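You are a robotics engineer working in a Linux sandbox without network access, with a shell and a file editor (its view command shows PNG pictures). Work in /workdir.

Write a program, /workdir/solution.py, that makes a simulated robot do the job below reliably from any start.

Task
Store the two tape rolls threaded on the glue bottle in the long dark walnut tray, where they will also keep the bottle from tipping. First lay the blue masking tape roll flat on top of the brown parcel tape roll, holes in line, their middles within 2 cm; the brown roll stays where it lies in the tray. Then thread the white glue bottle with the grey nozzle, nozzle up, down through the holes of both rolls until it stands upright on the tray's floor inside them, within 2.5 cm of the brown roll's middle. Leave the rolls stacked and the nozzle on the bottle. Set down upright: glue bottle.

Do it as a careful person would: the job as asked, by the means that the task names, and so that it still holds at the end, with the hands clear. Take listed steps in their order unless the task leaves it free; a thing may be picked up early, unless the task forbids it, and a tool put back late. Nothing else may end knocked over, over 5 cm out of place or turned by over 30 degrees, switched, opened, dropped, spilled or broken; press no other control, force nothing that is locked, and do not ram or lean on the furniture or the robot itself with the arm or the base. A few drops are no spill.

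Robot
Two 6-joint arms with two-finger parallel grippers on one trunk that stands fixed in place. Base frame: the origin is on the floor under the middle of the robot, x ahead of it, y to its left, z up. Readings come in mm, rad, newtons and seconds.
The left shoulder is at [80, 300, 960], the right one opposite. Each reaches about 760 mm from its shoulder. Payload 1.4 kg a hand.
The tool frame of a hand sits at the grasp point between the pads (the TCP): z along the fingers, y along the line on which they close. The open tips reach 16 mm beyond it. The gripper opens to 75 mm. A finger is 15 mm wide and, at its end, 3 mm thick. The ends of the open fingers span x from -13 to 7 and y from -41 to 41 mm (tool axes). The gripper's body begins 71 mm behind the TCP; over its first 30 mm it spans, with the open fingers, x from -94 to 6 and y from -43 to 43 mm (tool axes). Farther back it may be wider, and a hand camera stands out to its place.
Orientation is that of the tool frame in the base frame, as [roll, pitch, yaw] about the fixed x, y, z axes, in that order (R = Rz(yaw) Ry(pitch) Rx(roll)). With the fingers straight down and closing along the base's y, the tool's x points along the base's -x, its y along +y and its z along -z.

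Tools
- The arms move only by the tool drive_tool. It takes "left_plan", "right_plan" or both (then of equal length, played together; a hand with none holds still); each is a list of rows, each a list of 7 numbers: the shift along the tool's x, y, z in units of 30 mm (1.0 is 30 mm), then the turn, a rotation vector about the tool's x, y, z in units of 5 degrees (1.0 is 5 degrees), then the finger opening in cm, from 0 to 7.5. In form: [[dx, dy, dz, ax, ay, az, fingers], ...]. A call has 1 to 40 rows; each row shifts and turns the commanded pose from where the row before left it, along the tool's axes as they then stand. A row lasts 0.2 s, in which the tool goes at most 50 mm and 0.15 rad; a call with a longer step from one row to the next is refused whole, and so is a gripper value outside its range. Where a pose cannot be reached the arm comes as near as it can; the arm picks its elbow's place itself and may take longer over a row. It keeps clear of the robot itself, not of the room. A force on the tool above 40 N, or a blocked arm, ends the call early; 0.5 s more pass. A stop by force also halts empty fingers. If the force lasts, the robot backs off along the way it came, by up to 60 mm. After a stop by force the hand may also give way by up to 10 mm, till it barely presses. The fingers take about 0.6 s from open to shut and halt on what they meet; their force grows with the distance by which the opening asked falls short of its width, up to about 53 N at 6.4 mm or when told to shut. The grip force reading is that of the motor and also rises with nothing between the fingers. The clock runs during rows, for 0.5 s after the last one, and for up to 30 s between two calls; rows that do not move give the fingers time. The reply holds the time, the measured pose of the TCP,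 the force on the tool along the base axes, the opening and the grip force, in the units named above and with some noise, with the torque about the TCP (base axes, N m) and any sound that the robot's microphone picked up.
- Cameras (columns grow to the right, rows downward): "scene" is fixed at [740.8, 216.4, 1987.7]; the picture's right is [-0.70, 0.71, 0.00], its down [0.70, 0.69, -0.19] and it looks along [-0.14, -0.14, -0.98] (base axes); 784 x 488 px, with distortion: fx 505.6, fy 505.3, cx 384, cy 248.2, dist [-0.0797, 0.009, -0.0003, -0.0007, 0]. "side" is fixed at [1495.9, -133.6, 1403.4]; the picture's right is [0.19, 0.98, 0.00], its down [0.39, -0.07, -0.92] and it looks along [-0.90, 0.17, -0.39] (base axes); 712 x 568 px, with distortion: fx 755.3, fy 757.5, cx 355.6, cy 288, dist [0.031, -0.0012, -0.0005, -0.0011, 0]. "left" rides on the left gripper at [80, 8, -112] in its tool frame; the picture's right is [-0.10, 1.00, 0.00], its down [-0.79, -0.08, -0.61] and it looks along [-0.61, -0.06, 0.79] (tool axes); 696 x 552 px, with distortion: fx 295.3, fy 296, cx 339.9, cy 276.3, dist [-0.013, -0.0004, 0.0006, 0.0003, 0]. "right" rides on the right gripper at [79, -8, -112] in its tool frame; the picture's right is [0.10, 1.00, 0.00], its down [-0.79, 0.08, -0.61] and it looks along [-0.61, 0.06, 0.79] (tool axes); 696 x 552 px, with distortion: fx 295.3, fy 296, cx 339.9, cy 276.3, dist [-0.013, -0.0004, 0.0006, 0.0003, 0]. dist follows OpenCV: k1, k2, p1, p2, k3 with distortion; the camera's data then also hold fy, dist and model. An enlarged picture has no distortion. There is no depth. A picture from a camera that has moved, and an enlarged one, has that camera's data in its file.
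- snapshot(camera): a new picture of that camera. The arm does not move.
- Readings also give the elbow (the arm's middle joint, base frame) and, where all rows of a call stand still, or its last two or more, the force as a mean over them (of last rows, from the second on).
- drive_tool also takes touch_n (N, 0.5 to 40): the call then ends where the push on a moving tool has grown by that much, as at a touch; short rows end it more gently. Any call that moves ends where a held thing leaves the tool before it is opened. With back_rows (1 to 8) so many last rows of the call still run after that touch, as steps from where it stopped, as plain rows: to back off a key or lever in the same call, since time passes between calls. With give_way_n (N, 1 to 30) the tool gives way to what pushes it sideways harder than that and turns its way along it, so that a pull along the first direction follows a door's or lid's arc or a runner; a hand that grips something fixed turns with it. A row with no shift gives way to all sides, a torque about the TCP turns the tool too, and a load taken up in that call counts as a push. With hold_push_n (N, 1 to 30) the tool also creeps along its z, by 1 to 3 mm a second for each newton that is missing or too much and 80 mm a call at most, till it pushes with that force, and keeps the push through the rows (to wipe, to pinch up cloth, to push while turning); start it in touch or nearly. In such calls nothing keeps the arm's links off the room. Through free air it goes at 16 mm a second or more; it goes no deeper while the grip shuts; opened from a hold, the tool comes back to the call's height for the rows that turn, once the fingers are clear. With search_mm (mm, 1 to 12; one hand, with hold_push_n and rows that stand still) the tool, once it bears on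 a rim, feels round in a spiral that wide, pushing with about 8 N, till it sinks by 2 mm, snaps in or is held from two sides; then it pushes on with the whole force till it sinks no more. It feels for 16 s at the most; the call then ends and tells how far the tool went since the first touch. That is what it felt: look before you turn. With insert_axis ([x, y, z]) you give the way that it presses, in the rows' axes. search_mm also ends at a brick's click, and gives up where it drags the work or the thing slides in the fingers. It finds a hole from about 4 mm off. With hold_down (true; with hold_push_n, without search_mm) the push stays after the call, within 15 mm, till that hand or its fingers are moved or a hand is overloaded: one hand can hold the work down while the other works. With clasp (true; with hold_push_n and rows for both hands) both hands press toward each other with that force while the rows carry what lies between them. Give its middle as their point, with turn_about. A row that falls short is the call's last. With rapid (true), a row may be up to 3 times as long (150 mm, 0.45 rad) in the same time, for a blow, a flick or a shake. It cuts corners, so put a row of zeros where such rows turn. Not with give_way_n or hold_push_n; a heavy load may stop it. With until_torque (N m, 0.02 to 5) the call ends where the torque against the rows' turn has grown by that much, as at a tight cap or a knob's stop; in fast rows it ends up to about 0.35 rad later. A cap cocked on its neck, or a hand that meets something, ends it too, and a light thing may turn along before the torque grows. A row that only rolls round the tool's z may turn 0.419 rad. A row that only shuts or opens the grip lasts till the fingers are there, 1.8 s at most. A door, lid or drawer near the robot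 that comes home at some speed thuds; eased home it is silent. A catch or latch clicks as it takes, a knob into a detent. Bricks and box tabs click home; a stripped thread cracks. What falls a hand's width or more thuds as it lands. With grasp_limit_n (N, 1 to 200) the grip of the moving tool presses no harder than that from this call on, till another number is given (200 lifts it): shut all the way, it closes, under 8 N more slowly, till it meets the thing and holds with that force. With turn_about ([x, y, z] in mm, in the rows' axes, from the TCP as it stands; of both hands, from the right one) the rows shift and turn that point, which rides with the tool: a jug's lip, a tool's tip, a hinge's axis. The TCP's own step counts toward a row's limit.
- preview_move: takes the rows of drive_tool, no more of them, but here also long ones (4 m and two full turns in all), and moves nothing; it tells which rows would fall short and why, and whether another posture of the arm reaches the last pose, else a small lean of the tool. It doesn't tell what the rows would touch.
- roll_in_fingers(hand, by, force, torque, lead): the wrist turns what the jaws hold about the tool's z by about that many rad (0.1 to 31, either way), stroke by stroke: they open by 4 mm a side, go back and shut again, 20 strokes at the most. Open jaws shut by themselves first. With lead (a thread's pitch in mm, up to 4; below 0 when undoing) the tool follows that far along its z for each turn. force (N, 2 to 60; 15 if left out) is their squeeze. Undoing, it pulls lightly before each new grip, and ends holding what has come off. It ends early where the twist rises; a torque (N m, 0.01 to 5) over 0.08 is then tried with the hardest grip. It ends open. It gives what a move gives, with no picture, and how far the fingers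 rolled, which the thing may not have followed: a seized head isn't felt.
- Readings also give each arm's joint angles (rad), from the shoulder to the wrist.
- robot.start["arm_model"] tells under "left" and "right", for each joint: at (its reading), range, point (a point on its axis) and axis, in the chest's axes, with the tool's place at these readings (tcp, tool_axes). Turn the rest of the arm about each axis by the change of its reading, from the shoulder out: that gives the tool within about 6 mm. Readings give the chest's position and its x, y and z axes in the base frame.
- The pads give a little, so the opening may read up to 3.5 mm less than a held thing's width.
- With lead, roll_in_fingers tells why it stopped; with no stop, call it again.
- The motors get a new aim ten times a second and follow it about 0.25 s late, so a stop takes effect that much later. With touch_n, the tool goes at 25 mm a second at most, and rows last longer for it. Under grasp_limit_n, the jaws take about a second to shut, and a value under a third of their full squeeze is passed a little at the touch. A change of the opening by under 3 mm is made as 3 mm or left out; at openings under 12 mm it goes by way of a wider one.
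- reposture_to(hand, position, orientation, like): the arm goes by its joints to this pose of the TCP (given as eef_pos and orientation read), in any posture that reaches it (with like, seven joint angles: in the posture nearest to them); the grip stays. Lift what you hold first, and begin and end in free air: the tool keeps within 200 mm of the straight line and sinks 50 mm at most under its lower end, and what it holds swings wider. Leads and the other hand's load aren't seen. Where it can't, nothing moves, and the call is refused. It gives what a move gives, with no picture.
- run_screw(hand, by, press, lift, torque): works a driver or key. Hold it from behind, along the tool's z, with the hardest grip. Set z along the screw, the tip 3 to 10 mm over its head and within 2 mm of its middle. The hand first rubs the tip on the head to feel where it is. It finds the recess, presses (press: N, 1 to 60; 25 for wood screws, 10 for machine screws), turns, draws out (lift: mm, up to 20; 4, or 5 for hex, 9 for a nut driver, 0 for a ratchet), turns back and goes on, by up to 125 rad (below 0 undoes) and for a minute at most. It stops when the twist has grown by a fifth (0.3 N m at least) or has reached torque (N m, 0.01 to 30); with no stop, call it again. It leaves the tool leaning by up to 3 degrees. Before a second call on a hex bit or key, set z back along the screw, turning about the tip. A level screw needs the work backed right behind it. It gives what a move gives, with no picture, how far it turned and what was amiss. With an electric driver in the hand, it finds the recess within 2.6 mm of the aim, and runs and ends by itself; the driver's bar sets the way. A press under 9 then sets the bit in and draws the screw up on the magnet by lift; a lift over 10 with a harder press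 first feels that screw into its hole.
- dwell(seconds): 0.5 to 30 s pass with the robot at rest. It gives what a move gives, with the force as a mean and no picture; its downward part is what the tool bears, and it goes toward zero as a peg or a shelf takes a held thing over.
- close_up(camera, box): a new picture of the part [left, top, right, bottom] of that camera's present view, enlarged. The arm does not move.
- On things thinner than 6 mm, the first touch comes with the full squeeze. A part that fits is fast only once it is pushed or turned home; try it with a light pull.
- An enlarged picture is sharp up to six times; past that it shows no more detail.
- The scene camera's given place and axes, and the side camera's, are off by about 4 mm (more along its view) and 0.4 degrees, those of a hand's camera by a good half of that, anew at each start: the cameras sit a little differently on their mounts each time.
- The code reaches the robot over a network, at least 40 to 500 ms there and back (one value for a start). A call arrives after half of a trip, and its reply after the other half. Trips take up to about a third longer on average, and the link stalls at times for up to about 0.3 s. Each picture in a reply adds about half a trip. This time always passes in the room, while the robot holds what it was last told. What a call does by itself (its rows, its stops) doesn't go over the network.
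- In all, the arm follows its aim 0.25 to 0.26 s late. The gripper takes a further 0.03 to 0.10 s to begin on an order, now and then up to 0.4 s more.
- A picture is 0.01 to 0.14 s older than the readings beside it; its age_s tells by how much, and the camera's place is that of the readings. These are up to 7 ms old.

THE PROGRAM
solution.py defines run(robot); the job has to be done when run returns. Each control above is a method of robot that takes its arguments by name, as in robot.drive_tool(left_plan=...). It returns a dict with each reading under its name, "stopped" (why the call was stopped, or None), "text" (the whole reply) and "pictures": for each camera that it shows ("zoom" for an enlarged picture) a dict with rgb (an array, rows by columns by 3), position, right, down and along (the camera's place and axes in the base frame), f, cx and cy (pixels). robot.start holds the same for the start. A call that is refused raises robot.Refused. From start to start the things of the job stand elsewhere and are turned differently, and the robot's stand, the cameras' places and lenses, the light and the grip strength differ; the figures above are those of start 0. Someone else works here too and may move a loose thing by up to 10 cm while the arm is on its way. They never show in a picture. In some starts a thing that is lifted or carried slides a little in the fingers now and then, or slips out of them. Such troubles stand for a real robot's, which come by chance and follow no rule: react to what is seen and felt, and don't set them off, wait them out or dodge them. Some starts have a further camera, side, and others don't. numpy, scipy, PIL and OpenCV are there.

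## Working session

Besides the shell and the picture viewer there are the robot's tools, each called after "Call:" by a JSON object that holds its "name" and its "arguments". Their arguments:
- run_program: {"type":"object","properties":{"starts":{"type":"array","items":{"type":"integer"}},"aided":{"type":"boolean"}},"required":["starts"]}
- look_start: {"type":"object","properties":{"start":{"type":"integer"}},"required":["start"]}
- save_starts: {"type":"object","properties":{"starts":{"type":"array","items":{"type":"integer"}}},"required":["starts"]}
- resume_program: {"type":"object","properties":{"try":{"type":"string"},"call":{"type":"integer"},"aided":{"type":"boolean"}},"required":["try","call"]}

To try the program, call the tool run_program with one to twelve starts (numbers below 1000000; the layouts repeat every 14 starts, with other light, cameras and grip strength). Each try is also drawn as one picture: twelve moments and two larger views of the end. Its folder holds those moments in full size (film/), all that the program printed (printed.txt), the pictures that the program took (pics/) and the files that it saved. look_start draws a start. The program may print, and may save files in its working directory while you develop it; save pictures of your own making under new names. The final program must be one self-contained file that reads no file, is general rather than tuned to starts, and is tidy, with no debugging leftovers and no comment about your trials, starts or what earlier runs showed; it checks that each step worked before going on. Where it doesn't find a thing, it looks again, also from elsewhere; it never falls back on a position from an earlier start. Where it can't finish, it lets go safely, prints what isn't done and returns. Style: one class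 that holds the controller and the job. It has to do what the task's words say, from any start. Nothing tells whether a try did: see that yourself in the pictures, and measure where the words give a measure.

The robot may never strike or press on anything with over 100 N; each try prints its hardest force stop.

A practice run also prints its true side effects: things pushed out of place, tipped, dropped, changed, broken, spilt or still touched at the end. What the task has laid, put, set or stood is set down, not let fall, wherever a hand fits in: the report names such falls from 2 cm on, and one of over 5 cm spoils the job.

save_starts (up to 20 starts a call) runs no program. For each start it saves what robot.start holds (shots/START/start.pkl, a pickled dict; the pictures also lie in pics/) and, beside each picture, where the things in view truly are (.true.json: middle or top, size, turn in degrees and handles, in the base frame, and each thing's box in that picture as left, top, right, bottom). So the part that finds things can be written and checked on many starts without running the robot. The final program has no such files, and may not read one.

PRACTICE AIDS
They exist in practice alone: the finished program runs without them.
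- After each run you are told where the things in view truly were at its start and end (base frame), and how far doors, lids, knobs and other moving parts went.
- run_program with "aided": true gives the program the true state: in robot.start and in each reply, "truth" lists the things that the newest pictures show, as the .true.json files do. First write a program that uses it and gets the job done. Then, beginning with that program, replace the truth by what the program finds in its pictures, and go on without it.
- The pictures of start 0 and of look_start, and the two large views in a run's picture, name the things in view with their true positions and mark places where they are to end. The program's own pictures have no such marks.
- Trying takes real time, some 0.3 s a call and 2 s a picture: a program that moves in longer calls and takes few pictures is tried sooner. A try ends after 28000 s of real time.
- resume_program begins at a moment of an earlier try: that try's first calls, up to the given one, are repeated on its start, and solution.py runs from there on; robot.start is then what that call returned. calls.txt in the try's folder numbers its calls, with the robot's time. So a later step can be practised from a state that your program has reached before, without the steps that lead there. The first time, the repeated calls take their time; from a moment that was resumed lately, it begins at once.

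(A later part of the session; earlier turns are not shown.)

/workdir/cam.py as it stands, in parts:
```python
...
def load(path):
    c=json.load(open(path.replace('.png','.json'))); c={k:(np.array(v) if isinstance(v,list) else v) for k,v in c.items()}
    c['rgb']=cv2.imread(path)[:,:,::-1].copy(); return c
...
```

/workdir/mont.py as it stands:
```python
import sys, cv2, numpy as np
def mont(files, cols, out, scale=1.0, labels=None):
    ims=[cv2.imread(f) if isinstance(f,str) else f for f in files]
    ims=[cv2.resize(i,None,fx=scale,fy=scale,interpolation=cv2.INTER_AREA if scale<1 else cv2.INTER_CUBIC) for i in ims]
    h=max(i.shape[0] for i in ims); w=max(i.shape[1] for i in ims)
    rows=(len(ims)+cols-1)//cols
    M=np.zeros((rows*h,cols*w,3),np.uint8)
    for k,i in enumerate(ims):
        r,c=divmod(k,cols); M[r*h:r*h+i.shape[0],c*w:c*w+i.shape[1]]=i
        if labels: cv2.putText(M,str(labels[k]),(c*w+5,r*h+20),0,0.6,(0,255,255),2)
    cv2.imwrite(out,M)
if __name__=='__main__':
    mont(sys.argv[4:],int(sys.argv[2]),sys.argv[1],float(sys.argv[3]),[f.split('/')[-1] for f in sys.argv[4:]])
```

View /workdir/view/a.png

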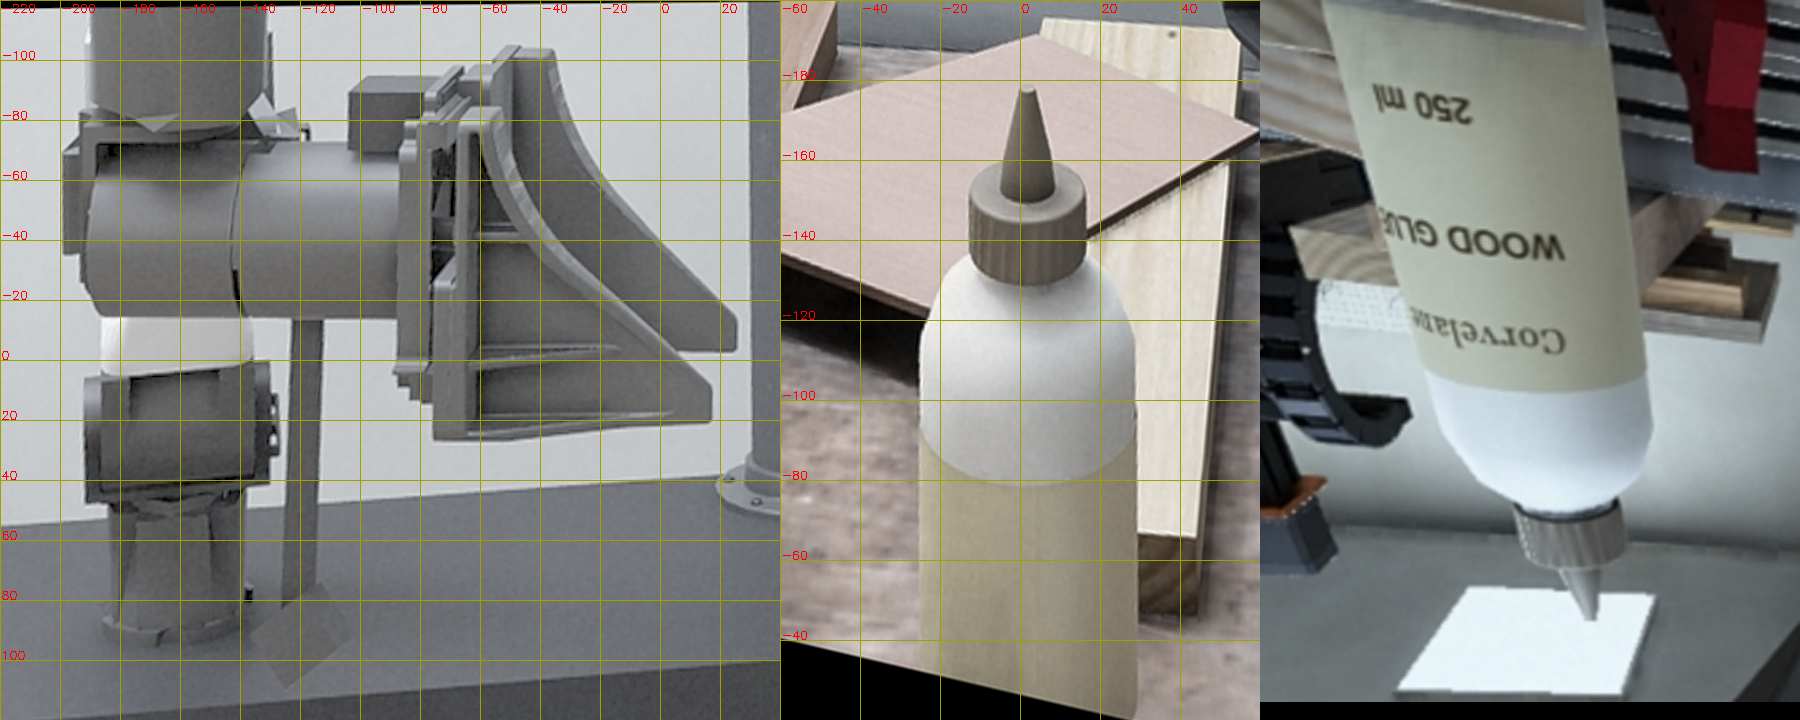

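```bash
cd /workdir
cat > solution.py <<'E'
import numpy as np, pickle
from scipy.spatial.transform import Rotation as Rot
np.set_printoptions(precision=1,suppress=True,linewidth=200)
IDX=[0,1,3,4,5,6]
UP=np.array([0,0,1.])
def toolR(psi,th): return Rot.from_euler('ZY',[psi,180-th],degrees=True).as_matrix()
def rodr(a,t):
    K=np.array([[0,-a[2],a[1]],[a[2],0,-a[0]],[-a[1],a[0],0]])
    return np.eye(3)+np.sin(t)*K+(1-np.cos(t))*K@K
def rv(R): return Rot.from_matrix(R).as_rotvec()
class Arm:
    def __init__(s,start,hand):
        m=start['arm_model'][hand]; idx=IDX
        s.at=np.array(m['at'])[idx]; s.rng=np.array(m['range'])[idx]
        s.P=np.array(m['point'])[idx]+np.array(start['chest position']); s.A=np.array(m['axis'])[idx]; s.A/=np.linalg.norm(s.A,axis=1)[:,None]
        s.tcp=np.array(m['tcp'])+np.array(start['chest position']); s.R0=Rot.from_matrix(np.array(m['tool_axes']).T).as_matrix()
        s.rng[2,0]=0.3
    def fk(s,q,full=False):
        R=np.eye(3); t=np.zeros(3); pts=[]; axs=[]
        for i in range(6):
            pts.append(R@s.P[i]+t); axs.append(R@s.A[i])
            Ri=rodr(s.A[i],q[i]-s.at[i]); t=R@(s.P[i]-Ri@s.P[i])+t; R=R@Ri
        if full: return R@s.tcp+t,R@s.R0,np.array(pts),np.array(axs)
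        return R@s.tcp+t,R@s.R0
    def ik(s,p,R,q0=None,n=60):
        q=np.array(s.at if q0 is None else q0,float)
        for it in range(n):
            pp,RR,pts,axs=s.fk(q,True)
            e=np.r_[p-pp,200*rv(R@RR.T)]
            if np.linalg.norm(e)<0.02: break
            J=np.vstack([np.cross(axs,pp-pts).T,200*axs.T])
            dq=np.linalg.solve(J.T@J+30*np.eye(6),J.T@e)
            dq*=min(1,0.4/np.abs(dq).max())
            q=np.clip(q+dq,s.rng[:,0],s.rng[:,1])
        return q,np.linalg.norm(e)
class J:
    def __init__(s,robot):
        s.robot=robot; s.r=robot.start; s.arm={h:Arm(s.r,h) for h in ('left','right')}
        s.cmd={h:s.pose(h) for h in s.arm}; s.grip={h:75 for h in s.arm}; s.log=[]; s.jlog=[]
        s.truth={}
        s.upd(s.r)
    def upd(s,r):
        for t in r.get('truth') or []:
            s.truth[t['name']]=t
    def pose(s,h): return np.array(s.r[h+'_eef_pos']),Rot.from_euler('xyz',s.r[h+'_orientation']).as_matrix()
    def q(s,h): return np.array(s.r[h+'_joint angles'])[IDX]
    def drive(s,h,targets,step=30,**kw):
        p0,R0=s.cmd[h]; rows=[]; poses=[s.cmd[h]]
        for p1,R1 in targets:
            w=rv(R0.T@R1); n=int(max(1,np.ceil(max(np.linalg.norm(p1-p0)/step,np.linalg.norm(w)/0.1))))
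            R=R0
            for i in range(n):
                rows.append([float(v) for v in (*(R.T@(p1-p0)/n/30),*(np.degrees(w)/n/5),s.grip[h]/10)]); R=R@Rot.from_rotvec(w/n).as_matrix()
                poses.append((p0+(p1-p0)*(i+1)/n,R))
            p0,R0=p1,R1
        q0=s.q(h)
        s.r=s.robot.drive_tool(**{h+'_plan':rows},**kw)
        s.cmd[h]=poses[-1]
        if s.r['stopped'] or 'out of reach' in s.r['text']:
            print('STOP',s.r['text'].split('\n')[-1],[l for l in s.r['text'].split('\n') if 'reach' in l])
            pm=s.pose(h)[0]; best=None
            for (a,Ra),(b,Rb) in zip(poses,poses[1:]):
                t=np.clip((pm-a)@(b-a)/max(1e-9,(b-a)@(b-a)),0,1); c=a+t*(b-a); d=np.linalg.norm(c-pm)
                if best is None or d<best[0]: best=(d,c,Ra@Rot.from_rotvec(t*rv(Ra.T@Rb)).as_matrix())
            s.cmd[h]=best[1:]
        qc,_=s.arm[h].ik(*s.cmd[h],s.q(h))
        s.jlog.append((h,q0,qc,s.arm[h].ik(*s.pose(h),s.q(h))[0],s.r['stopped'],s.r[h+'_wrist_force']))
        return s.r['stopped']
    def goto(s,h,p,R,via=(),fine=3,step=30,**kw):
        p=np.array(p,float); A=s.arm[h]
        D=np.array([4,13,9,7,5,5])*1e-3
        qt,e=A.ik(p,R,s.q(h))
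        if e>1: print('UNREACH',p,e)
        for it in range(fine+1):
            qm=A.ik(*s.pose(h),s.q(h))[0]; qc=A.ik(*s.cmd[h],qm)[0]
            dq=qt-qm
            off=np.where(np.abs(dq)>0.002,np.sign(dq)*D,qc-qm)
            if it: off=np.where((np.abs(dq)>0.002)&(np.sign(dq)*(qc-qm)>D),qc-qm,off)
            st=s.drive(h,list(via if it==0 else [])+[A.fk(qt+off)],step,**kw)
            pm,Rm=s.pose(h); ep=pm-p; er=np.degrees(rv(Rm@R.T))
            print('   goto',h,p,it,ep,er,'elbow %.2f'%qt[2],s.r[h+'_wrist_force'])
            if st or (np.linalg.norm(ep)<1.5 and np.linalg.norm(er)<0.5): break
        return st
    def fingers(s,h,g,n=4,**kw):
        s.grip[h]=g; s.r=s.robot.drive_tool(**{h+'_plan':[[0,0,0,0,0,0,g/10]]*n},**kw)
        print('fingers',g,s.r[h+'_finger_gap'],s.r[h+'_finger_force'],s.r['stopped'])
    def shot(s,tag,h,at):
        r=s.robot.snapshot(camera=h); s.upd(r)
        c=s.robot.start['pictures']['scene']; d=np.array(at)-c['position']; z=d@c['along']
        u=c['cx']+c['f']*(d@c['right'])/z; v=c['cy']+c['f']*(d@c['down'])/z; w=c['f']*170/z
        r2=s.robot.close_up(camera='scene',box=[max(0,u-w*1.2),max(0,v-w*.75),min(784,u+w*1.2),min(488,v+w*.75)]); s.upd(r2)
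        s.log.append(dict(tag=tag,hand=h,pose=s.pose(h),q=s.q(h),gap=s.r[h+'_finger_gap'],cam=r['pictures'][h],scene=r2['pictures']['zoom'],truth=dict(s.truth)))
        p,R=s.pose(h); T=s.truth
        print('SHOT',tag,{n[:8]:(T[n]['centre'],T[n]['tilt']) for n in ('masking tape','glue bottle','glue nozzle cap','parcel tape roll')})
        if h=='left': print('    roll in tool',R.T@(np.array(T['masking tape']['centre'])-p))
        else:
            a=np.array(T['glue nozzle cap']['centre'])-T['glue bottle']['centre']
            print('    bottle in tool',R.T@(np.array(T['glue bottle']['centre'])-p),np.degrees(R.T@a/np.linalg.norm(a)))
    def run(s):
        T=s.truth; blue=np.array(T['masking tape']['centre'])+[0,0,.5]; brown=np.array(T['parcel tape roll']['centre']); bot=np.array(T['glue bottle']['centre'])
        h='left'; s.grip[h]=46
        th=48; R=toolR(-20,th); g=blue-47*R[:,1]+7.5*UP
        p0,R0=s.pose(h)
        s.goto(h,g+80*UP-30*R[:,2],R,via=[(p0+[0,0,100],R0)]); s.shot('hover',h,blue)
        s.goto(h,g+35*UP,R); s.shot('hover2',h,blue)
        s.goto(h,g,R,step=10,touch_n=10); s.shot('at',h,blue)
        s.fingers(h,0); s.shot('shut',h,blue)
        s.goto(h,g+90*UP,R,step=20,fine=0); s.shot('lift',h,blue)
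        R=toolR(-45,th+4); t=brown+[0,0,24+12.5]; g=t-47*R[:,1]+7.5*UP
        s.goto(h,g+30*UP,R,step=20); s.shot('over',h,t)
        R=toolR(-45,th+1)
        s.goto(h,g+8*UP,R,step=20); s.shot('over2',h,t)
        s.goto(h,g-10*UP,R,step=5,touch_n=5,fine=0); s.shot('down',h,t)
        s.fingers(h,40); s.shot('open',h,t)
        R=toolR(-45,th+6)
        s.goto(h,g+50*UP,R,fine=0,step=15); s.shot('up',h,t)
        s.goto(h,[420,280,1000],toolR(-10,40),fine=0); s.shot('away',h,t)
        h='right'; th=80; d=30; hh=105; psi=9
        R=toolR(psi,th); g=np.array([bot[0],bot[1],860+hh])+d*R[:,2]; fw=np.array([np.cos(np.radians(psi)),np.sin(np.radians(psi)),0])
        p0,R0=s.pose(h)
        s.goto(h,g+50*UP-130*fw,R,via=[(p0+[0,0,110],R0),(np.array([450,-250,1050.]),toolR(psi,50))]); s.shot('hover',h,bot)
        s.goto(h,g+35*UP-70*fw,R); s.shot('hover2',h,bot)
        s.goto(h,g+20*UP,R,step=15); s.shot('hover3',h,bot)
        s.goto(h,g,R,step=10,touch_n=10); s.shot('at',h,bot)
        s.fingers(h,0); s.shot('shut',h,bot)
        s.goto(h,g+30*UP,R,step=15); s.shot('lift0',h,bot)
        def hold(foot,psi,tilt):
            R=toolR(psi,th+tilt); ax=R@toolR(psi,th).T@UP
            return np.array(foot)+hh*ax+d*R[:,2],R
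        s.goto(h,*hold([bot[0],bot[1],975],psi,8),step=20); s.shot('lift',h,bot)
        s.goto(h,*hold([brown[0],brown[1],975],24,8),step=20); s.shot('over',h,brown)
        s.goto(h,*hold([brown[0],brown[1],950],24,6),step=20); s.shot('over2',h,brown)
        st=s.goto(h,*hold([brown[0],brown[1],910],24,3),step=10,touch_n=7,fine=1); s.shot('in',h,brown)
        if not st: st=s.goto(h,*hold([brown[0],brown[1],880],24,0),step=10,touch_n=7,fine=1); s.shot('in2',h,brown)
        if not st: s.goto(h,*hold([brown[0],brown[1],856],24,0),step=5,touch_n=7,fine=0); s.shot('down',h,brown)
        s.fingers(h,75); s.shot('open',h,brown)
        s.goto(h,*hold([brown[0],brown[1],940],24,5),step=15,fine=0); s.shot('up',h,brown)
        s.goto(h,*hold([brown[0]-110,brown[1]-50,990],24,5),step=20,fine=0); s.shot('away',h,brown)
def run(robot):
    j=J(robot)
    try: j.run()
    finally: pickle.dump((j.log,j.jlog),open('log.pkl','wb'))
E
```

```text
(no output)
```

Call:
{"name": "run_program", "arguments": {"starts": [3], "aided": true}}

```text
start 3: the program ran to its end; ended at 84 s after 98 calls; force stops 0; side effects: glue bottle was dropped, not set down; picture: runs/004_start3/film.png
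truly, at the start (base frame, mm): masking tape middle [536.0, 264.0, 872.0], turned -53.0 degrees; parcel tape roll middle [658.0, 32.0, 890.0], turned 0.0 degrees; glue bottle middle [678.0, -131.0, 934.0], turned -98.0 degrees; walnut tray middle [758.0, 32.0, 909.0], turned 0.0 degrees; fibreboard offcut middle [561.0, -300.0, 884.0], turned 66.0 degrees; thin lath middle [564.0, -422.0, 866.0], turned 5.0 degrees; short plank middle [602.0, -238.0, 871.0], turned 0.0 degrees; spruce slat middle [602.0, -470.0, 865.0], turned 13.0 degrees; stained rail middle [652.0, -378.0, 871.0], turned 0.0 degrees; inner runner rail middle [645.0, -420.0, 892.0], slid to 0.0 (shut 0.0, open 140.0); drawer runner middle [646.0, -420.0, 891.0], turned -21.0 degrees; tapered strip middle [608.0, -530.0, 869.0], turned 6.0 degrees; glue nozzle cap middle [678.0, -131.0, 1016.0], turned -98.0 degrees; squat block middle [735.0, -450.0, 873.0], turned 90.0 degrees; pine block middle [810.0, -473.0, 883.0], turned 0.0 degrees
truly, at the end (base frame, mm): masking tape middle [665.0, 27.0, 926.0], turned -78.0 degrees; parcel tape roll middle [659.0, 32.0, 890.0], turned 0.0 degrees; glue bottle middle [658.0, 30.0, 940.0], turned -83.0 degrees; walnut tray middle [758.0, 32.0, 908.0], turned 0.0 degrees; glue nozzle cap middle [658.0, 30.0, 1022.0], turned -83.0 degrees; short plank middle [602.0, -238.0, 871.0], turned 0.0 degrees; fibreboard offcut middle [561.0, -300.0, 884.0], turned 66.0 degrees
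truly, parts that move: inner runner rail slides from 0 (shut) to 140 (open) mm: 0 at the start, 0 to 0 on the way, 0 at the end
[-9.2, -6.6, -4.7]
   goto right [ 672.    38.3 1077.9] 1 [ 0.7  0.3 -5.2] [-0.5  0.9  0. ] elbow 1.06 [-3.2, -3.7, -6.3]
   goto right [ 672.    38.3 1077.9] 2 [ -0.2   0.1 -11. ] [-0.8  0.9  0. ] elbow 1.06 [13.0, 6.3, 1.0]
   goto right [ 672.    38.3 1077.9] 3 [ -0.3   0.1 -11.2] [-0.7  1.   0.1] elbow 1.06 [0.6, -0.2, -3.9]
SHOT over {'masking ': ([654.0, 27.0, 926.0], 0), 'glue bot': ([648.0, 31.0, 1036.0], 7), 'glue noz': ([639.0, 29.0, 1117.0], 7), 'parcel t': ([658.0, 32.0, 890.0], 0)}
    bottle in tool [ 32.    3.  -22.9] [-56.5   1.1  -9.5]
   goto right [ 675.3   39.7 1052.3] 0 [ -0.2   0.2 -25.1] [-1.6  2.9  0. ] elbow 1.07 [2.9, 1.7, -1.1]
   goto right [ 675.3   39.7 1052.3] 1 [  0.3   0.5 -21.6] [-1.1  2.3  0.1] elbow 1.07 [5.7, 2.2, -2.2]
   goto right [ 675.3   39.7 1052.3] 2 [0.2 0.1 0.4] [ 0.2 -0.1 -0.2] elbow 1.07 [6.5, 3.2, -3.1]
SHOT over2 {'masking ': ([654.0, 27.0, 926.0], 0), 'glue bot': ([651.0, 33.0, 1022.0], 6), 'glue noz': ([643.0, 31.0, 1103.0], 6), 'parcel t': ([658.0, 32.0, 890.0], 0)}
    bottle in tool [ 32.3   3.6 -23.1] [-56.5   1.1  -9.5]
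STOP stopped in row 3 (right hand): the force on the tool changed by as much as was asked; the commanded pose now lies on the row's line, as far along as the tool got []
   goto right [ 680.2   41.9 1011.2] 0 [-6.9 -4.6 26.1] [-0.3 -0.3 -0.2] elbow 1.07 [-0.3, -0.7, -1.0]
SHOT in {'masking ': ([654.0, 27.0, 926.0], 0), 'glue bot': ([647.0, 30.0, 1009.0], 3), 'glue noz': ([642.0, 31.0, 1090.0], 3), 'parcel t': ([658.0, 32.0, 890.0], 0)}
    bottle in tool [ 31.3   4.1 -23.5] [-56.4   1.7  -9.7]
fingers 75 74.7 0.2 None
SHOT open {'masking ': ([665.0, 27.0, 926.0], 0), 'glue bot': ([658.0, 30.0, 940.0], 0), 'glue noz': ([658.0, 30.0, 1022.0], 0), 'parcel t': ([659.0, 32.0, 890.0], 0)}
    bottle in tool [106.2  -0.5 -10.6] [-57.1  -0.2  -4.8]
   goto right [ 676.9   40.4 1042. ] 0 [-3.2 -1.5 -0.4] [-0.7  0.8 -0.1] elbow 1.06 [-5.1, -2.6, -2.8]
SHOT up {'masking ': ([665.0, 27.0, 926.0], 0), 'glue bot': ([658.0, 30.0, 940.0], 0), 'glue noz': ([658.0, 30.0, 1022.0], 0), 'parcel t': ([659.0, 32.0, 890.0], 0)}
    bottle in tool [102.9  -1.3  -7.2] [-57.   -0.3  -6. ]
   goto right [ 566.9   -9.6 1092. ] 0 [-2.7  0.1 16.2] [ 0.1 -0.6 -0. ] elbow 1.70 [5.1, 2.6, 0.7]
SHOT away {'masking ': ([665.0, 27.0, 926.0], 0), 'glue bot': ([658.0, 30.0, 940.0], 0), 'glue noz': ([658.0, 30.0, 1022.0], 0), 'parcel t': ([659.0, 32.0, 890.0], 0)}
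    bottle in tool [159.9  -1.5 114.4] [-57.1  -0.2  -4.4]
```

```bash
cd /workdir; sed -e "s/'masking ': //; s/'parcel t.*//; s/'glue bot': //; s/'glue noz': //; s/stopped in row.*got/touch/; s/\.0,/,/g" runs/004_start3/printed.txt | head -95 | cut -c1-140
```

```text
   goto left [499.  227.5 980.1] 0 [-0.6  0.1 -0.9] [-0.1  0.3 -0.2] elbow 1.88 [5.1, 0.7, 1.8]
SHOT hover {([536, 264, 872.0], 0), ([678, -131, 934.0], 0), ([678, -131, 1016.0], 0), 
    roll in tool [64.  47.5 88.8]
   goto left [519.9 219.8 915. ] 0 [-1.4  0.4 -3. ] [0.2 0.6 0.1] elbow 1.97 [2.3, -0.5, 2.7]
   goto left [519.9 219.8 915. ] 1 [ 0.3 -1.6 -0.1] [-0.4 -0.2 -0.1] elbow 1.97 [3.3, 0.6, -4.4]
   goto left [519.9 219.8 915. ] 2 [-0.2  0.3  0.9] [ 0.1 -0.2 -0. ] elbow 1.97 [0.9, 0.5, -2.0]
SHOT hover2 {([536, 264, 872.0], 0), ([678, -131, 934.0], 0), ([678, -131, 1016.0], 0), 
    roll in tool [32.6 46.7 29.5]
   goto left [519.9 219.8 880. ] 0 [-1.7  0.5 -1.4] [0.3 0.1 0. ] elbow 2.04 [0, 1.1, 2.0]
   goto left [519.9 219.8 880. ] 1 [-1.1 -0.3 -1.7] [0.  0.2 0. ] elbow 2.04 [-7.2, 1.6, -0.1]
   goto left [519.9 219.8 880. ] 2 [ 2.7 -0.7  1.8] [-0.1 -0.4  0.1] elbow 2.04 [-3.7, 0.5, 0.7]
   goto left [519.9 219.8 880. ] 3 [-0.4  0.5 -0.1] [-0.  -0.  -0.1] elbow 2.04 [4.5, -0.5, -1.4]
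SHOT at {([536, 264, 872.0], 0), ([678, -131, 934.0], 0), ([678, -131, 1016.0], 0), 
    roll in tool [ 5.5 46.7  5.6]
fingers 0 18.3 53.0 None
SHOT shut {([535, 261, 873.0], 0), ([678, -131, 934.0], 0), ([678, -131, 1016.0], 0), 
    roll in tool [ 5.2 43.6  5.6]
   goto left [519.9 219.8 970. ] 0 [-4.1 -0.7 -6.6] [0.  1.4 0.1] elbow 1.82 [-1.5, 1.6, -3.9]
SHOT lift {([531, 262, 954.0], 2), ([678, -131, 934.0], 0), ([678, -131, 1016.0], 0), 
    roll in tool [ 6.8 45.6  6. ]
   goto left [624.8  -1.2 964. ] 0 [-5.3  1.9 -8.8] [0.7 2.  0.1] elbow 0.72 [-14.3, 6.3, -4.9]
   goto left [624.8  -1.2 964. ] 1 [-1.6 -1.1 -2.1] [ 0.2  0.4 -0.4] elbow 0.72 [-4.4, 2.3, -3.7]
   goto left [624.8  -1.2 964. ] 2 [-1.4 -0.6 -5.5] [-0.1  0.4  0. ] elbow 0.72 [11.9, -5.2, -0.6]
   goto left [624.8  -1.2 964. ] 3 [-2.   1.1 -3.7] [0.5 0.9 0.1] elbow 0.72 [-11.2, 5.5, -4.2]
SHOT over {([655, 27, 950.0], 2), ([678, -131, 934.0], 0), ([678, -131, 1016.0], 0), 
    roll in tool [ 5.5 42.   9.2]
   goto left [624.8  -1.2 942. ] 0 [-3.4  0.9 -4.7] [ 0.4  1.  -0. ] elbow 0.66 [-6.1, 3.1, -1.3]
   goto left [624.8  -1.2 942. ] 1 [-0.8 -0.7 -4.7] [0.2 0.4 0.1] elbow 0.66 [-7.3, 3.5, -2.1]
   goto left [624.8  -1.2 942. ] 2 [-0.8  1.2 -3.5] [ 0.   0.4 -0. ] elbow 0.66 [12.8, -6.2, 0.1]
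   goto left [624.8  -1.2 942. ] 3 [-2.7 -0.2 -2.8] [ 0.5  0.7 -0.3] elbow 0.66 [-2.7, 1.5, -1.0]
SHOT over2 {([654, 27, 929.0], 1), ([678, -131, 934.0], 0), ([678, -131, 1016.0], 0), 
    roll in tool [ 6.  42.7  8.4]
STOP touch []
   goto left [624.8  -1.2 924. ] 0 [-2.6  0.7 13.4] [ 0.5  0.8 -0.1] elbow 0.76 [-2.6, 0.3, -1.7]
SHOT down {([654, 27, 927.0], 1), ([678, -131, 934.0], 0), ([678, -131, 1016.0], 0), 
    roll in tool [ 5.6 42.   9.1]
fingers 40 40.5 0.1 None
SHOT open {([654, 27, 926.0], 0), ([678, -131, 934.0], 0), ([678, -131, 1016.0], 0), 
    roll in tool [ 6.3 42.1 10. ]
   goto left [624.8  -1.2 984. ] 0 [-3.   0.9 -3.2] [ 0.6  1.6 -0.4] elbow 0.72 [-4.1, 1.4, -2.9]
SHOT up {([654, 27, 926.0], 0), ([678, -131, 934.0], 0), ([678, -131, 1016.0], 0), 
    roll in tool [41.1 42.8 35.6]
   goto left [ 420.  280. 1000.] 0 [ 4.1  2.6 11.3] [0.1 0.2 0.2] elbow 1.97 [4.9, -1.1, 2.0]
SHOT away {([654, 27, 926.0], 0), ([678, -131, 934.0], 0), ([678, -131, 1016.0], 0), 
    roll in tool [-152.9 -213.   238.2]
   goto right [ 578.8 -146.7 1009.8] 0 [-3.9 -0.5  5.1] [ 0.7 -0.2 -0.1] elbow 2.03 [-2.8, -1.6, 1.9]
   goto right [ 578.8 -146.7 1009.8] 1 [ 0.2  0.6 -3.3] [-0.2  0.4  0.1] elbow 2.03 [-2.2, -1.8, -0.3]
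   goto right [ 578.8 -146.7 1009.8] 2 [1.1 0.1 0. ] [ 0.  -0.2 -0.2] elbow 2.03 [3.6, 2.2, -1.1]
SHOT hover {([654, 27, 926.0], 0), ([678, -131, 934.0], 0), ([678, -131, 1016.0], 0), 
    bottle in tool [ 57.8   0.4 110.8] [-56.5   0.   -9.7]
   goto right [ 638.  -137.3  994.8] 0 [-0.1 -1.1 -3.6] [-0.1  0.1  0.1] elbow 1.77 [-7.4, -1.8, -0.8]
   goto right [ 638.  -137.3  994.8] 1 [ 0.2  1.7 -0.3] [-0.2  0.4  0.2] elbow 1.77 [0.6, 0.3, -1.9]
   goto right [ 638.  -137.3  994.8] 2 [ 0.2 -0.2 -0.4] [-0.1 -0.  -0.3] elbow 1.77 [5.1, 2.1, 1.9]
SHOT hover2 {([654, 27, 926.0], 0), ([678, -131, 934.0], 0), ([678, -131, 1016.0], 0), 
    bottle in tool [52.5  0.5 50.2] [-56.4  -0.1 -10. ]
   goto right [ 707.2 -126.4  979.8] 0 [-0.3 -0.8  0.4] [-0.   0.  -0.1] elbow 1.38 [-8.9, -1.7, -0.8]
SHOT hover3 {([654, 27, 926.0], 0), ([678, -131, 934.0], 0), ([678, -131, 1016.0], 0), 
    bottle in tool [ 50.6   0.7 -20.7] [-56.4  -0.  -10. ]
   goto right [ 707.2 -126.4  959.8] 0 [-0.4 -1.2 -0.2] [-0.  -0.1 -0.2] elbow 1.41 [1.9, 0.7, 2.5]
SHOT at {([654, 27, 926.0], 0), ([678, -131, 934.0], 0), ([678, -131, 1016.0], 0), 
    bottle in tool [ 30.2   1.1 -24.1] [-56.4  -0.   -9.9]
fingers 0 49.8 53.5 None
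SHOT shut {([654, 27, 926.0], 0), ([678, -129, 934.0], 1), ([677, -127, 1016.0], 1), 
    bottle in tool [ 30.2   3.5 -24. ] [-56.3   1.4 -10.3]
   goto right [ 707.2 -126.4  989.8] 0 [ -4.4  -0.5 -28.5] [-1.1  4.   0.1] elbow 1.36 [0.8, -0.5, -6.2]
   goto right [ 707.2 -126.4  989.8] 1 [-2.4 -1.1 -3.3] [-0.1  0.9 -0.2] elbow 1.36 [-1.4, -0.6, -6.2]
   goto right [ 707.2 -126.4  989.8] 2 [ 1.2  1.5 -4.6] [-0.3  0.5  0.2] elbow 1.36 [-5.9, -1.8, -0.9]
   goto right [ 707.2 -126.4  989.8] 3 [ -1.8   1.2 -10.5] [-0.   0.8  0.2] elbow 1.36 [-0.8, -0.8, -2.8]
SHOT lift0 {([654, 27, 926.0], 0), ([676, -129, 953.0], 1), ([678, -127, 1034.0], 1), 
    bottle in tool [ 31.4   0.9 -24.2] [-56.5   1.3  -9.2]
   goto right [ 693.2 -128.6 1077.9] 0 [ -0.4  -0.8 -27. ] [-1.2  3.7 -0.3] elbow 1.39 [4.2, 0.4, -2.1]
   goto right [ 693.2 -128.6 1077.9] 1 [-1.5 -0.1 -5.9] [-0.4  0.9  0.2] elbow 1.39 [5.9, 1.2, -1.1]
   goto right [ 693.2 -128.6 1077.9] 2 [-0.7 -0.2 -1.4] [-0.   0.3 -0.2] elbow 1.39 [3.2, 0.2, -2.0]
   goto right [ 693.2 -128.6 1077.9] 3 [-0.6  0.1  1. ] [ 0.  -0.1  0.1] elbow 1.39 [2.3, 0, -3.3]
SHOT lift {([654, 27, 926.0], 0), ([668, -131, 1049.0], 8), ([657, -131, 1130.0], 8), 
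    bottle in tool [ 30.7   1.4 -23.7] [-56.5   1.2  -9.5]
   goto right [ 672.    38.3 1077.9] 0 [ -3.   -1.9 -30.5] [-1.9  3.8  0.1] elbow 1.06 [-9.2, -6.6, -4.7]
   goto right [ 672.    38.3 1077.9] 1 [ 0.7  0.3 -5.2] [-0.5  0.9  0. ] elbow 1.06 [-3.2, -3.7, -6.3]
   goto right [ 672.    38.3 1077.9] 2 [ -0.2   0.1 -11. ] [-0.8  0.9  0. ] elbow 1.06 [13, 6.3, 1.0]
   goto right [ 672.    38.3 1077.9] 3 [ -0.3   0.1 -11.2] [-0.7  1.   0.1] elbow 1.06 [0.6, -0.2, -3.9]
SHOT over {([654, 27, 926.0], 0), ([648, 31, 1036.0], 7), ([639, 29, 1117.0], 7), 
    bottle in tool [ 32.    3.  -22.9] [-56.5   1.1  -9.5]
   goto right [ 675.3   39.7 1052.3] 0 [ -0.2   0.2 -25.1] [-1.6  2.9  0. ] elbow 1.07 [2.9, 1.7, -1.1]
   goto right [ 675.3   39.7 1052.3] 1 [  0.3   0.5 -21.6] [-1.1  2.3  0.1] elbow 1.07 [5.7, 2.2, -2.2]
   goto right [ 675.3   39.7 1052.3] 2 [0.2 0.1 0.4] [ 0.2 -0.1 -0.2] elbow 1.07 [6.5, 3.2, -3.1]
SHOT over2 {([654, 27, 926.0], 0), ([651, 33, 1022.0], 6), ([643, 31, 1103.0], 6), 
    bottle in tool [ 32.3   3.6 -23.1] [-56.5   1.1  -9.5]
STOP touch []
   goto right [ 680.2   41.9 1011.2] 0 [-6.9 -4.6 26.1] [-0.3 -0.3 -0.2] elbow 1.07 [-0.3, -0.7, -1.0]
SHOT in {([654, 27, 926.0], 0), ([647, 30, 1009.0], 3), ([642, 31, 1090.0], 3), 
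    bottle in tool [ 31.3   4.1 -23.5] [-56.4   1.7  -9.7]
fingers 75 74.7 0.2 None
SHOT open {([665, 27, 926.0], 0), ([658, 30, 940.0], 0), ([658, 30, 1022.0], 0), 
    bottle in tool [106.2  -0.5 -10.6] [-57.1  -0.2  -4.8]
   goto right [ 676.9   40.4 1042. ] 0 [-3.2 -1.5 -0.4] [-0.7  0.8 -0.1] elbow 1.06 [-5.1, -2.6, -2.8]
```

```bash
cd /workdir; cat > v1.py <<'E'
import pickle,sys
from mont import *
log,jl=pickle.load(open(sys.argv[1]+'/log.pkl','rb'))
sel=[int(a) for a in sys.argv[2].split(',')]
ims=[];lab=[]
for i in sel:
    l=log[i]; ims+=[l['cam']['rgb'][:,:,::-1].copy(),l['scene']['rgb'][:,:,::-1].copy()]; lab+=[f"{i} {l['tag']}",'']
mont(ims,4,'view/a.png',float(sys.argv[3]) if len(sys.argv)>3 else 0.6,lab)
E
python3 v1.py runs/004_start3 0,1,3,5,6,11,12,15,18,20
cat > j1.py <<'E'
from kin import *
import sys
np.set_printoptions(precision=0,suppress=True,linewidth=200)
log,jl=pickle.load(open(sys.argv[1]+'/log.pkl','rb'))
for h,q0,qc,q,st,f in jl:
    print(h[0],'moved',' '.join('%5.0f'%v for v in (q-q0)*1e3),' e',' '.join('%4.0f'%v for v in (qc-q)*1e3),'S' if st else '')
E
python3 j1.py runs/004_start3
```

```text
l moved   109  -347   256  -729  -184  -157  e    6  -15   10  -11    0   -4 
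l moved    16   157    85  -238    19    11  e    3    9    8  -13    2    6 
l moved     1    -4     2   -13    -5     6  e    2  -13    5   -4   -1    0 
l moved    -1    -4     0     6     7    -6  e    2   -9  -12   10    5   -3 
l moved     3    67    75  -134     5    -1  e    1   15    2   -5    0   -1 
l moved     1     5    -4     2    -4     2  e   -1   14  -12   -4   -6    4 
l moved    -1     0   -11    -0    -1     0  e   -2   11   -5   -1   -8    1 
l moved    -2    -4    10     0    -4    -4  e    0  -12    7    8   -5   -3 
l moved     4  -123  -212   358     6    11  e    1  -18  -16   -4    4   -0 
l moved   303   746 -1105   320  -112   -73  e    4    7  -12  -20   -4   -9 
l moved     0     2   -16   -11    -4    -8  e    2  -19   -3  -32    1   -5 
l moved    -1   -10    34   -29     4     8  e    1  -14  -20  -12    7    0 
l moved    -1    12   -40    42     5    -3  e    1    5   -9  -14    5   -6 
l moved     4    57   -48    44    13    -9  e    4   13  -18   -3    7   -6 
l moved     1     6    -4   -13     3    -0  e    1    9  -24   -3    3   -9 
l moved    -6    -7     8    -1    -8    -4  e   -2  -10  -39   14   -2   -9 
l moved     5     8   -22    25     4    -5  e    2    8  -32   -4    5   -6 
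l moved    -2     1     3    -2     1     2  e   -2  -17   50  -62    4    0 S
l moved   -10   -73    11   -13   -32    19  e   -3  -38   61  -65    2    8 
l moved  -411 -1046  1236     2   195   100  e    3  -30   70  -55    6    9 
r moved   345  -216   411 -1595   173    47  e    3    9   -2  -13    5   -5 
r moved     0    30   -13    -2     0   -10  e    3    7   -8  -15    7   -5 
r moved     0    -0    -3    -7     6     1  e    2  -18   -6   -9    3   -5 
r moved   -28   227  -252    30   -32    -5  e   -1    9  -17   18   -0   -4 
r moved     6    -1   -19    26     3     1  e    1  -15   -7    2    5   -3 
r moved    -1    -1     9   -18     9     1  e   -6  -16   10   -7   -1   -2 
r moved   -23   268  -389   120   -26    -2  e   -3   15  -11    7   -6   -5 
r moved    -0    30    35   -67     1     0  e   -2   15    3   -1   -9   -4 
r moved     4   -15   -51   138     4     4  e    3  -39  -15  -33    6    3 
r moved    -1   -30    -1   -26     1     1  e    4  -34  -23  -45    4   -0 
r moved     2    19   -22    -3    -5    -7  e    2    0  -10  -56   -4   -3 
r moved     1    -2    26   -17     1     6  e    0  -22   -6  -47   -2    2 
r moved     5  -138    21    29    16   -23  e    4  -37    2  -43   -0   -5 
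r moved    -0   -23     1   -27    -9    -3  e    4  -36  -18  -52   -1   -2 
r moved     1    -1    -5    -6    10     5  e    3  -35  -21  -55   -0    3 
r moved    -2    -1    -0    -6    -6    -2  e    3  -32  -24  -53   -4    4 
r moved   230   205  -294   165   -37     4  e    5    3  -44  -23   -1   -1 
r moved     0    -1   -52    -2     4    -5  e    5  -23  -30  -46    5   -5 
r moved     1    -1    23   -20     2    -2  e    5  -30   -3  -48    5   -2 
r moved     1     0     0     1     0     2  e    4  -36  -22  -49    5    6 
r moved    -1    54    -7    24    -0     7  e    4  -13  -10  -38    6    3 
r moved    -1    -2     2   -13    -2     2  e    4  -36  -13  -56    7    0 
r moved    -0   -23    -2   -22     4     0  e    3  -37  -13  -52    3   -8 
r moved    -2     4     4    45    -1    -3  e   -2   30   -8  -74   -5    7 S
r moved     2    -1    -5    26    -2     0  e   -3   27  -19  -14   -8    7 
r moved    32  -540   603   -91    32     1  e   -1    8   37  -45   -1    9 
```

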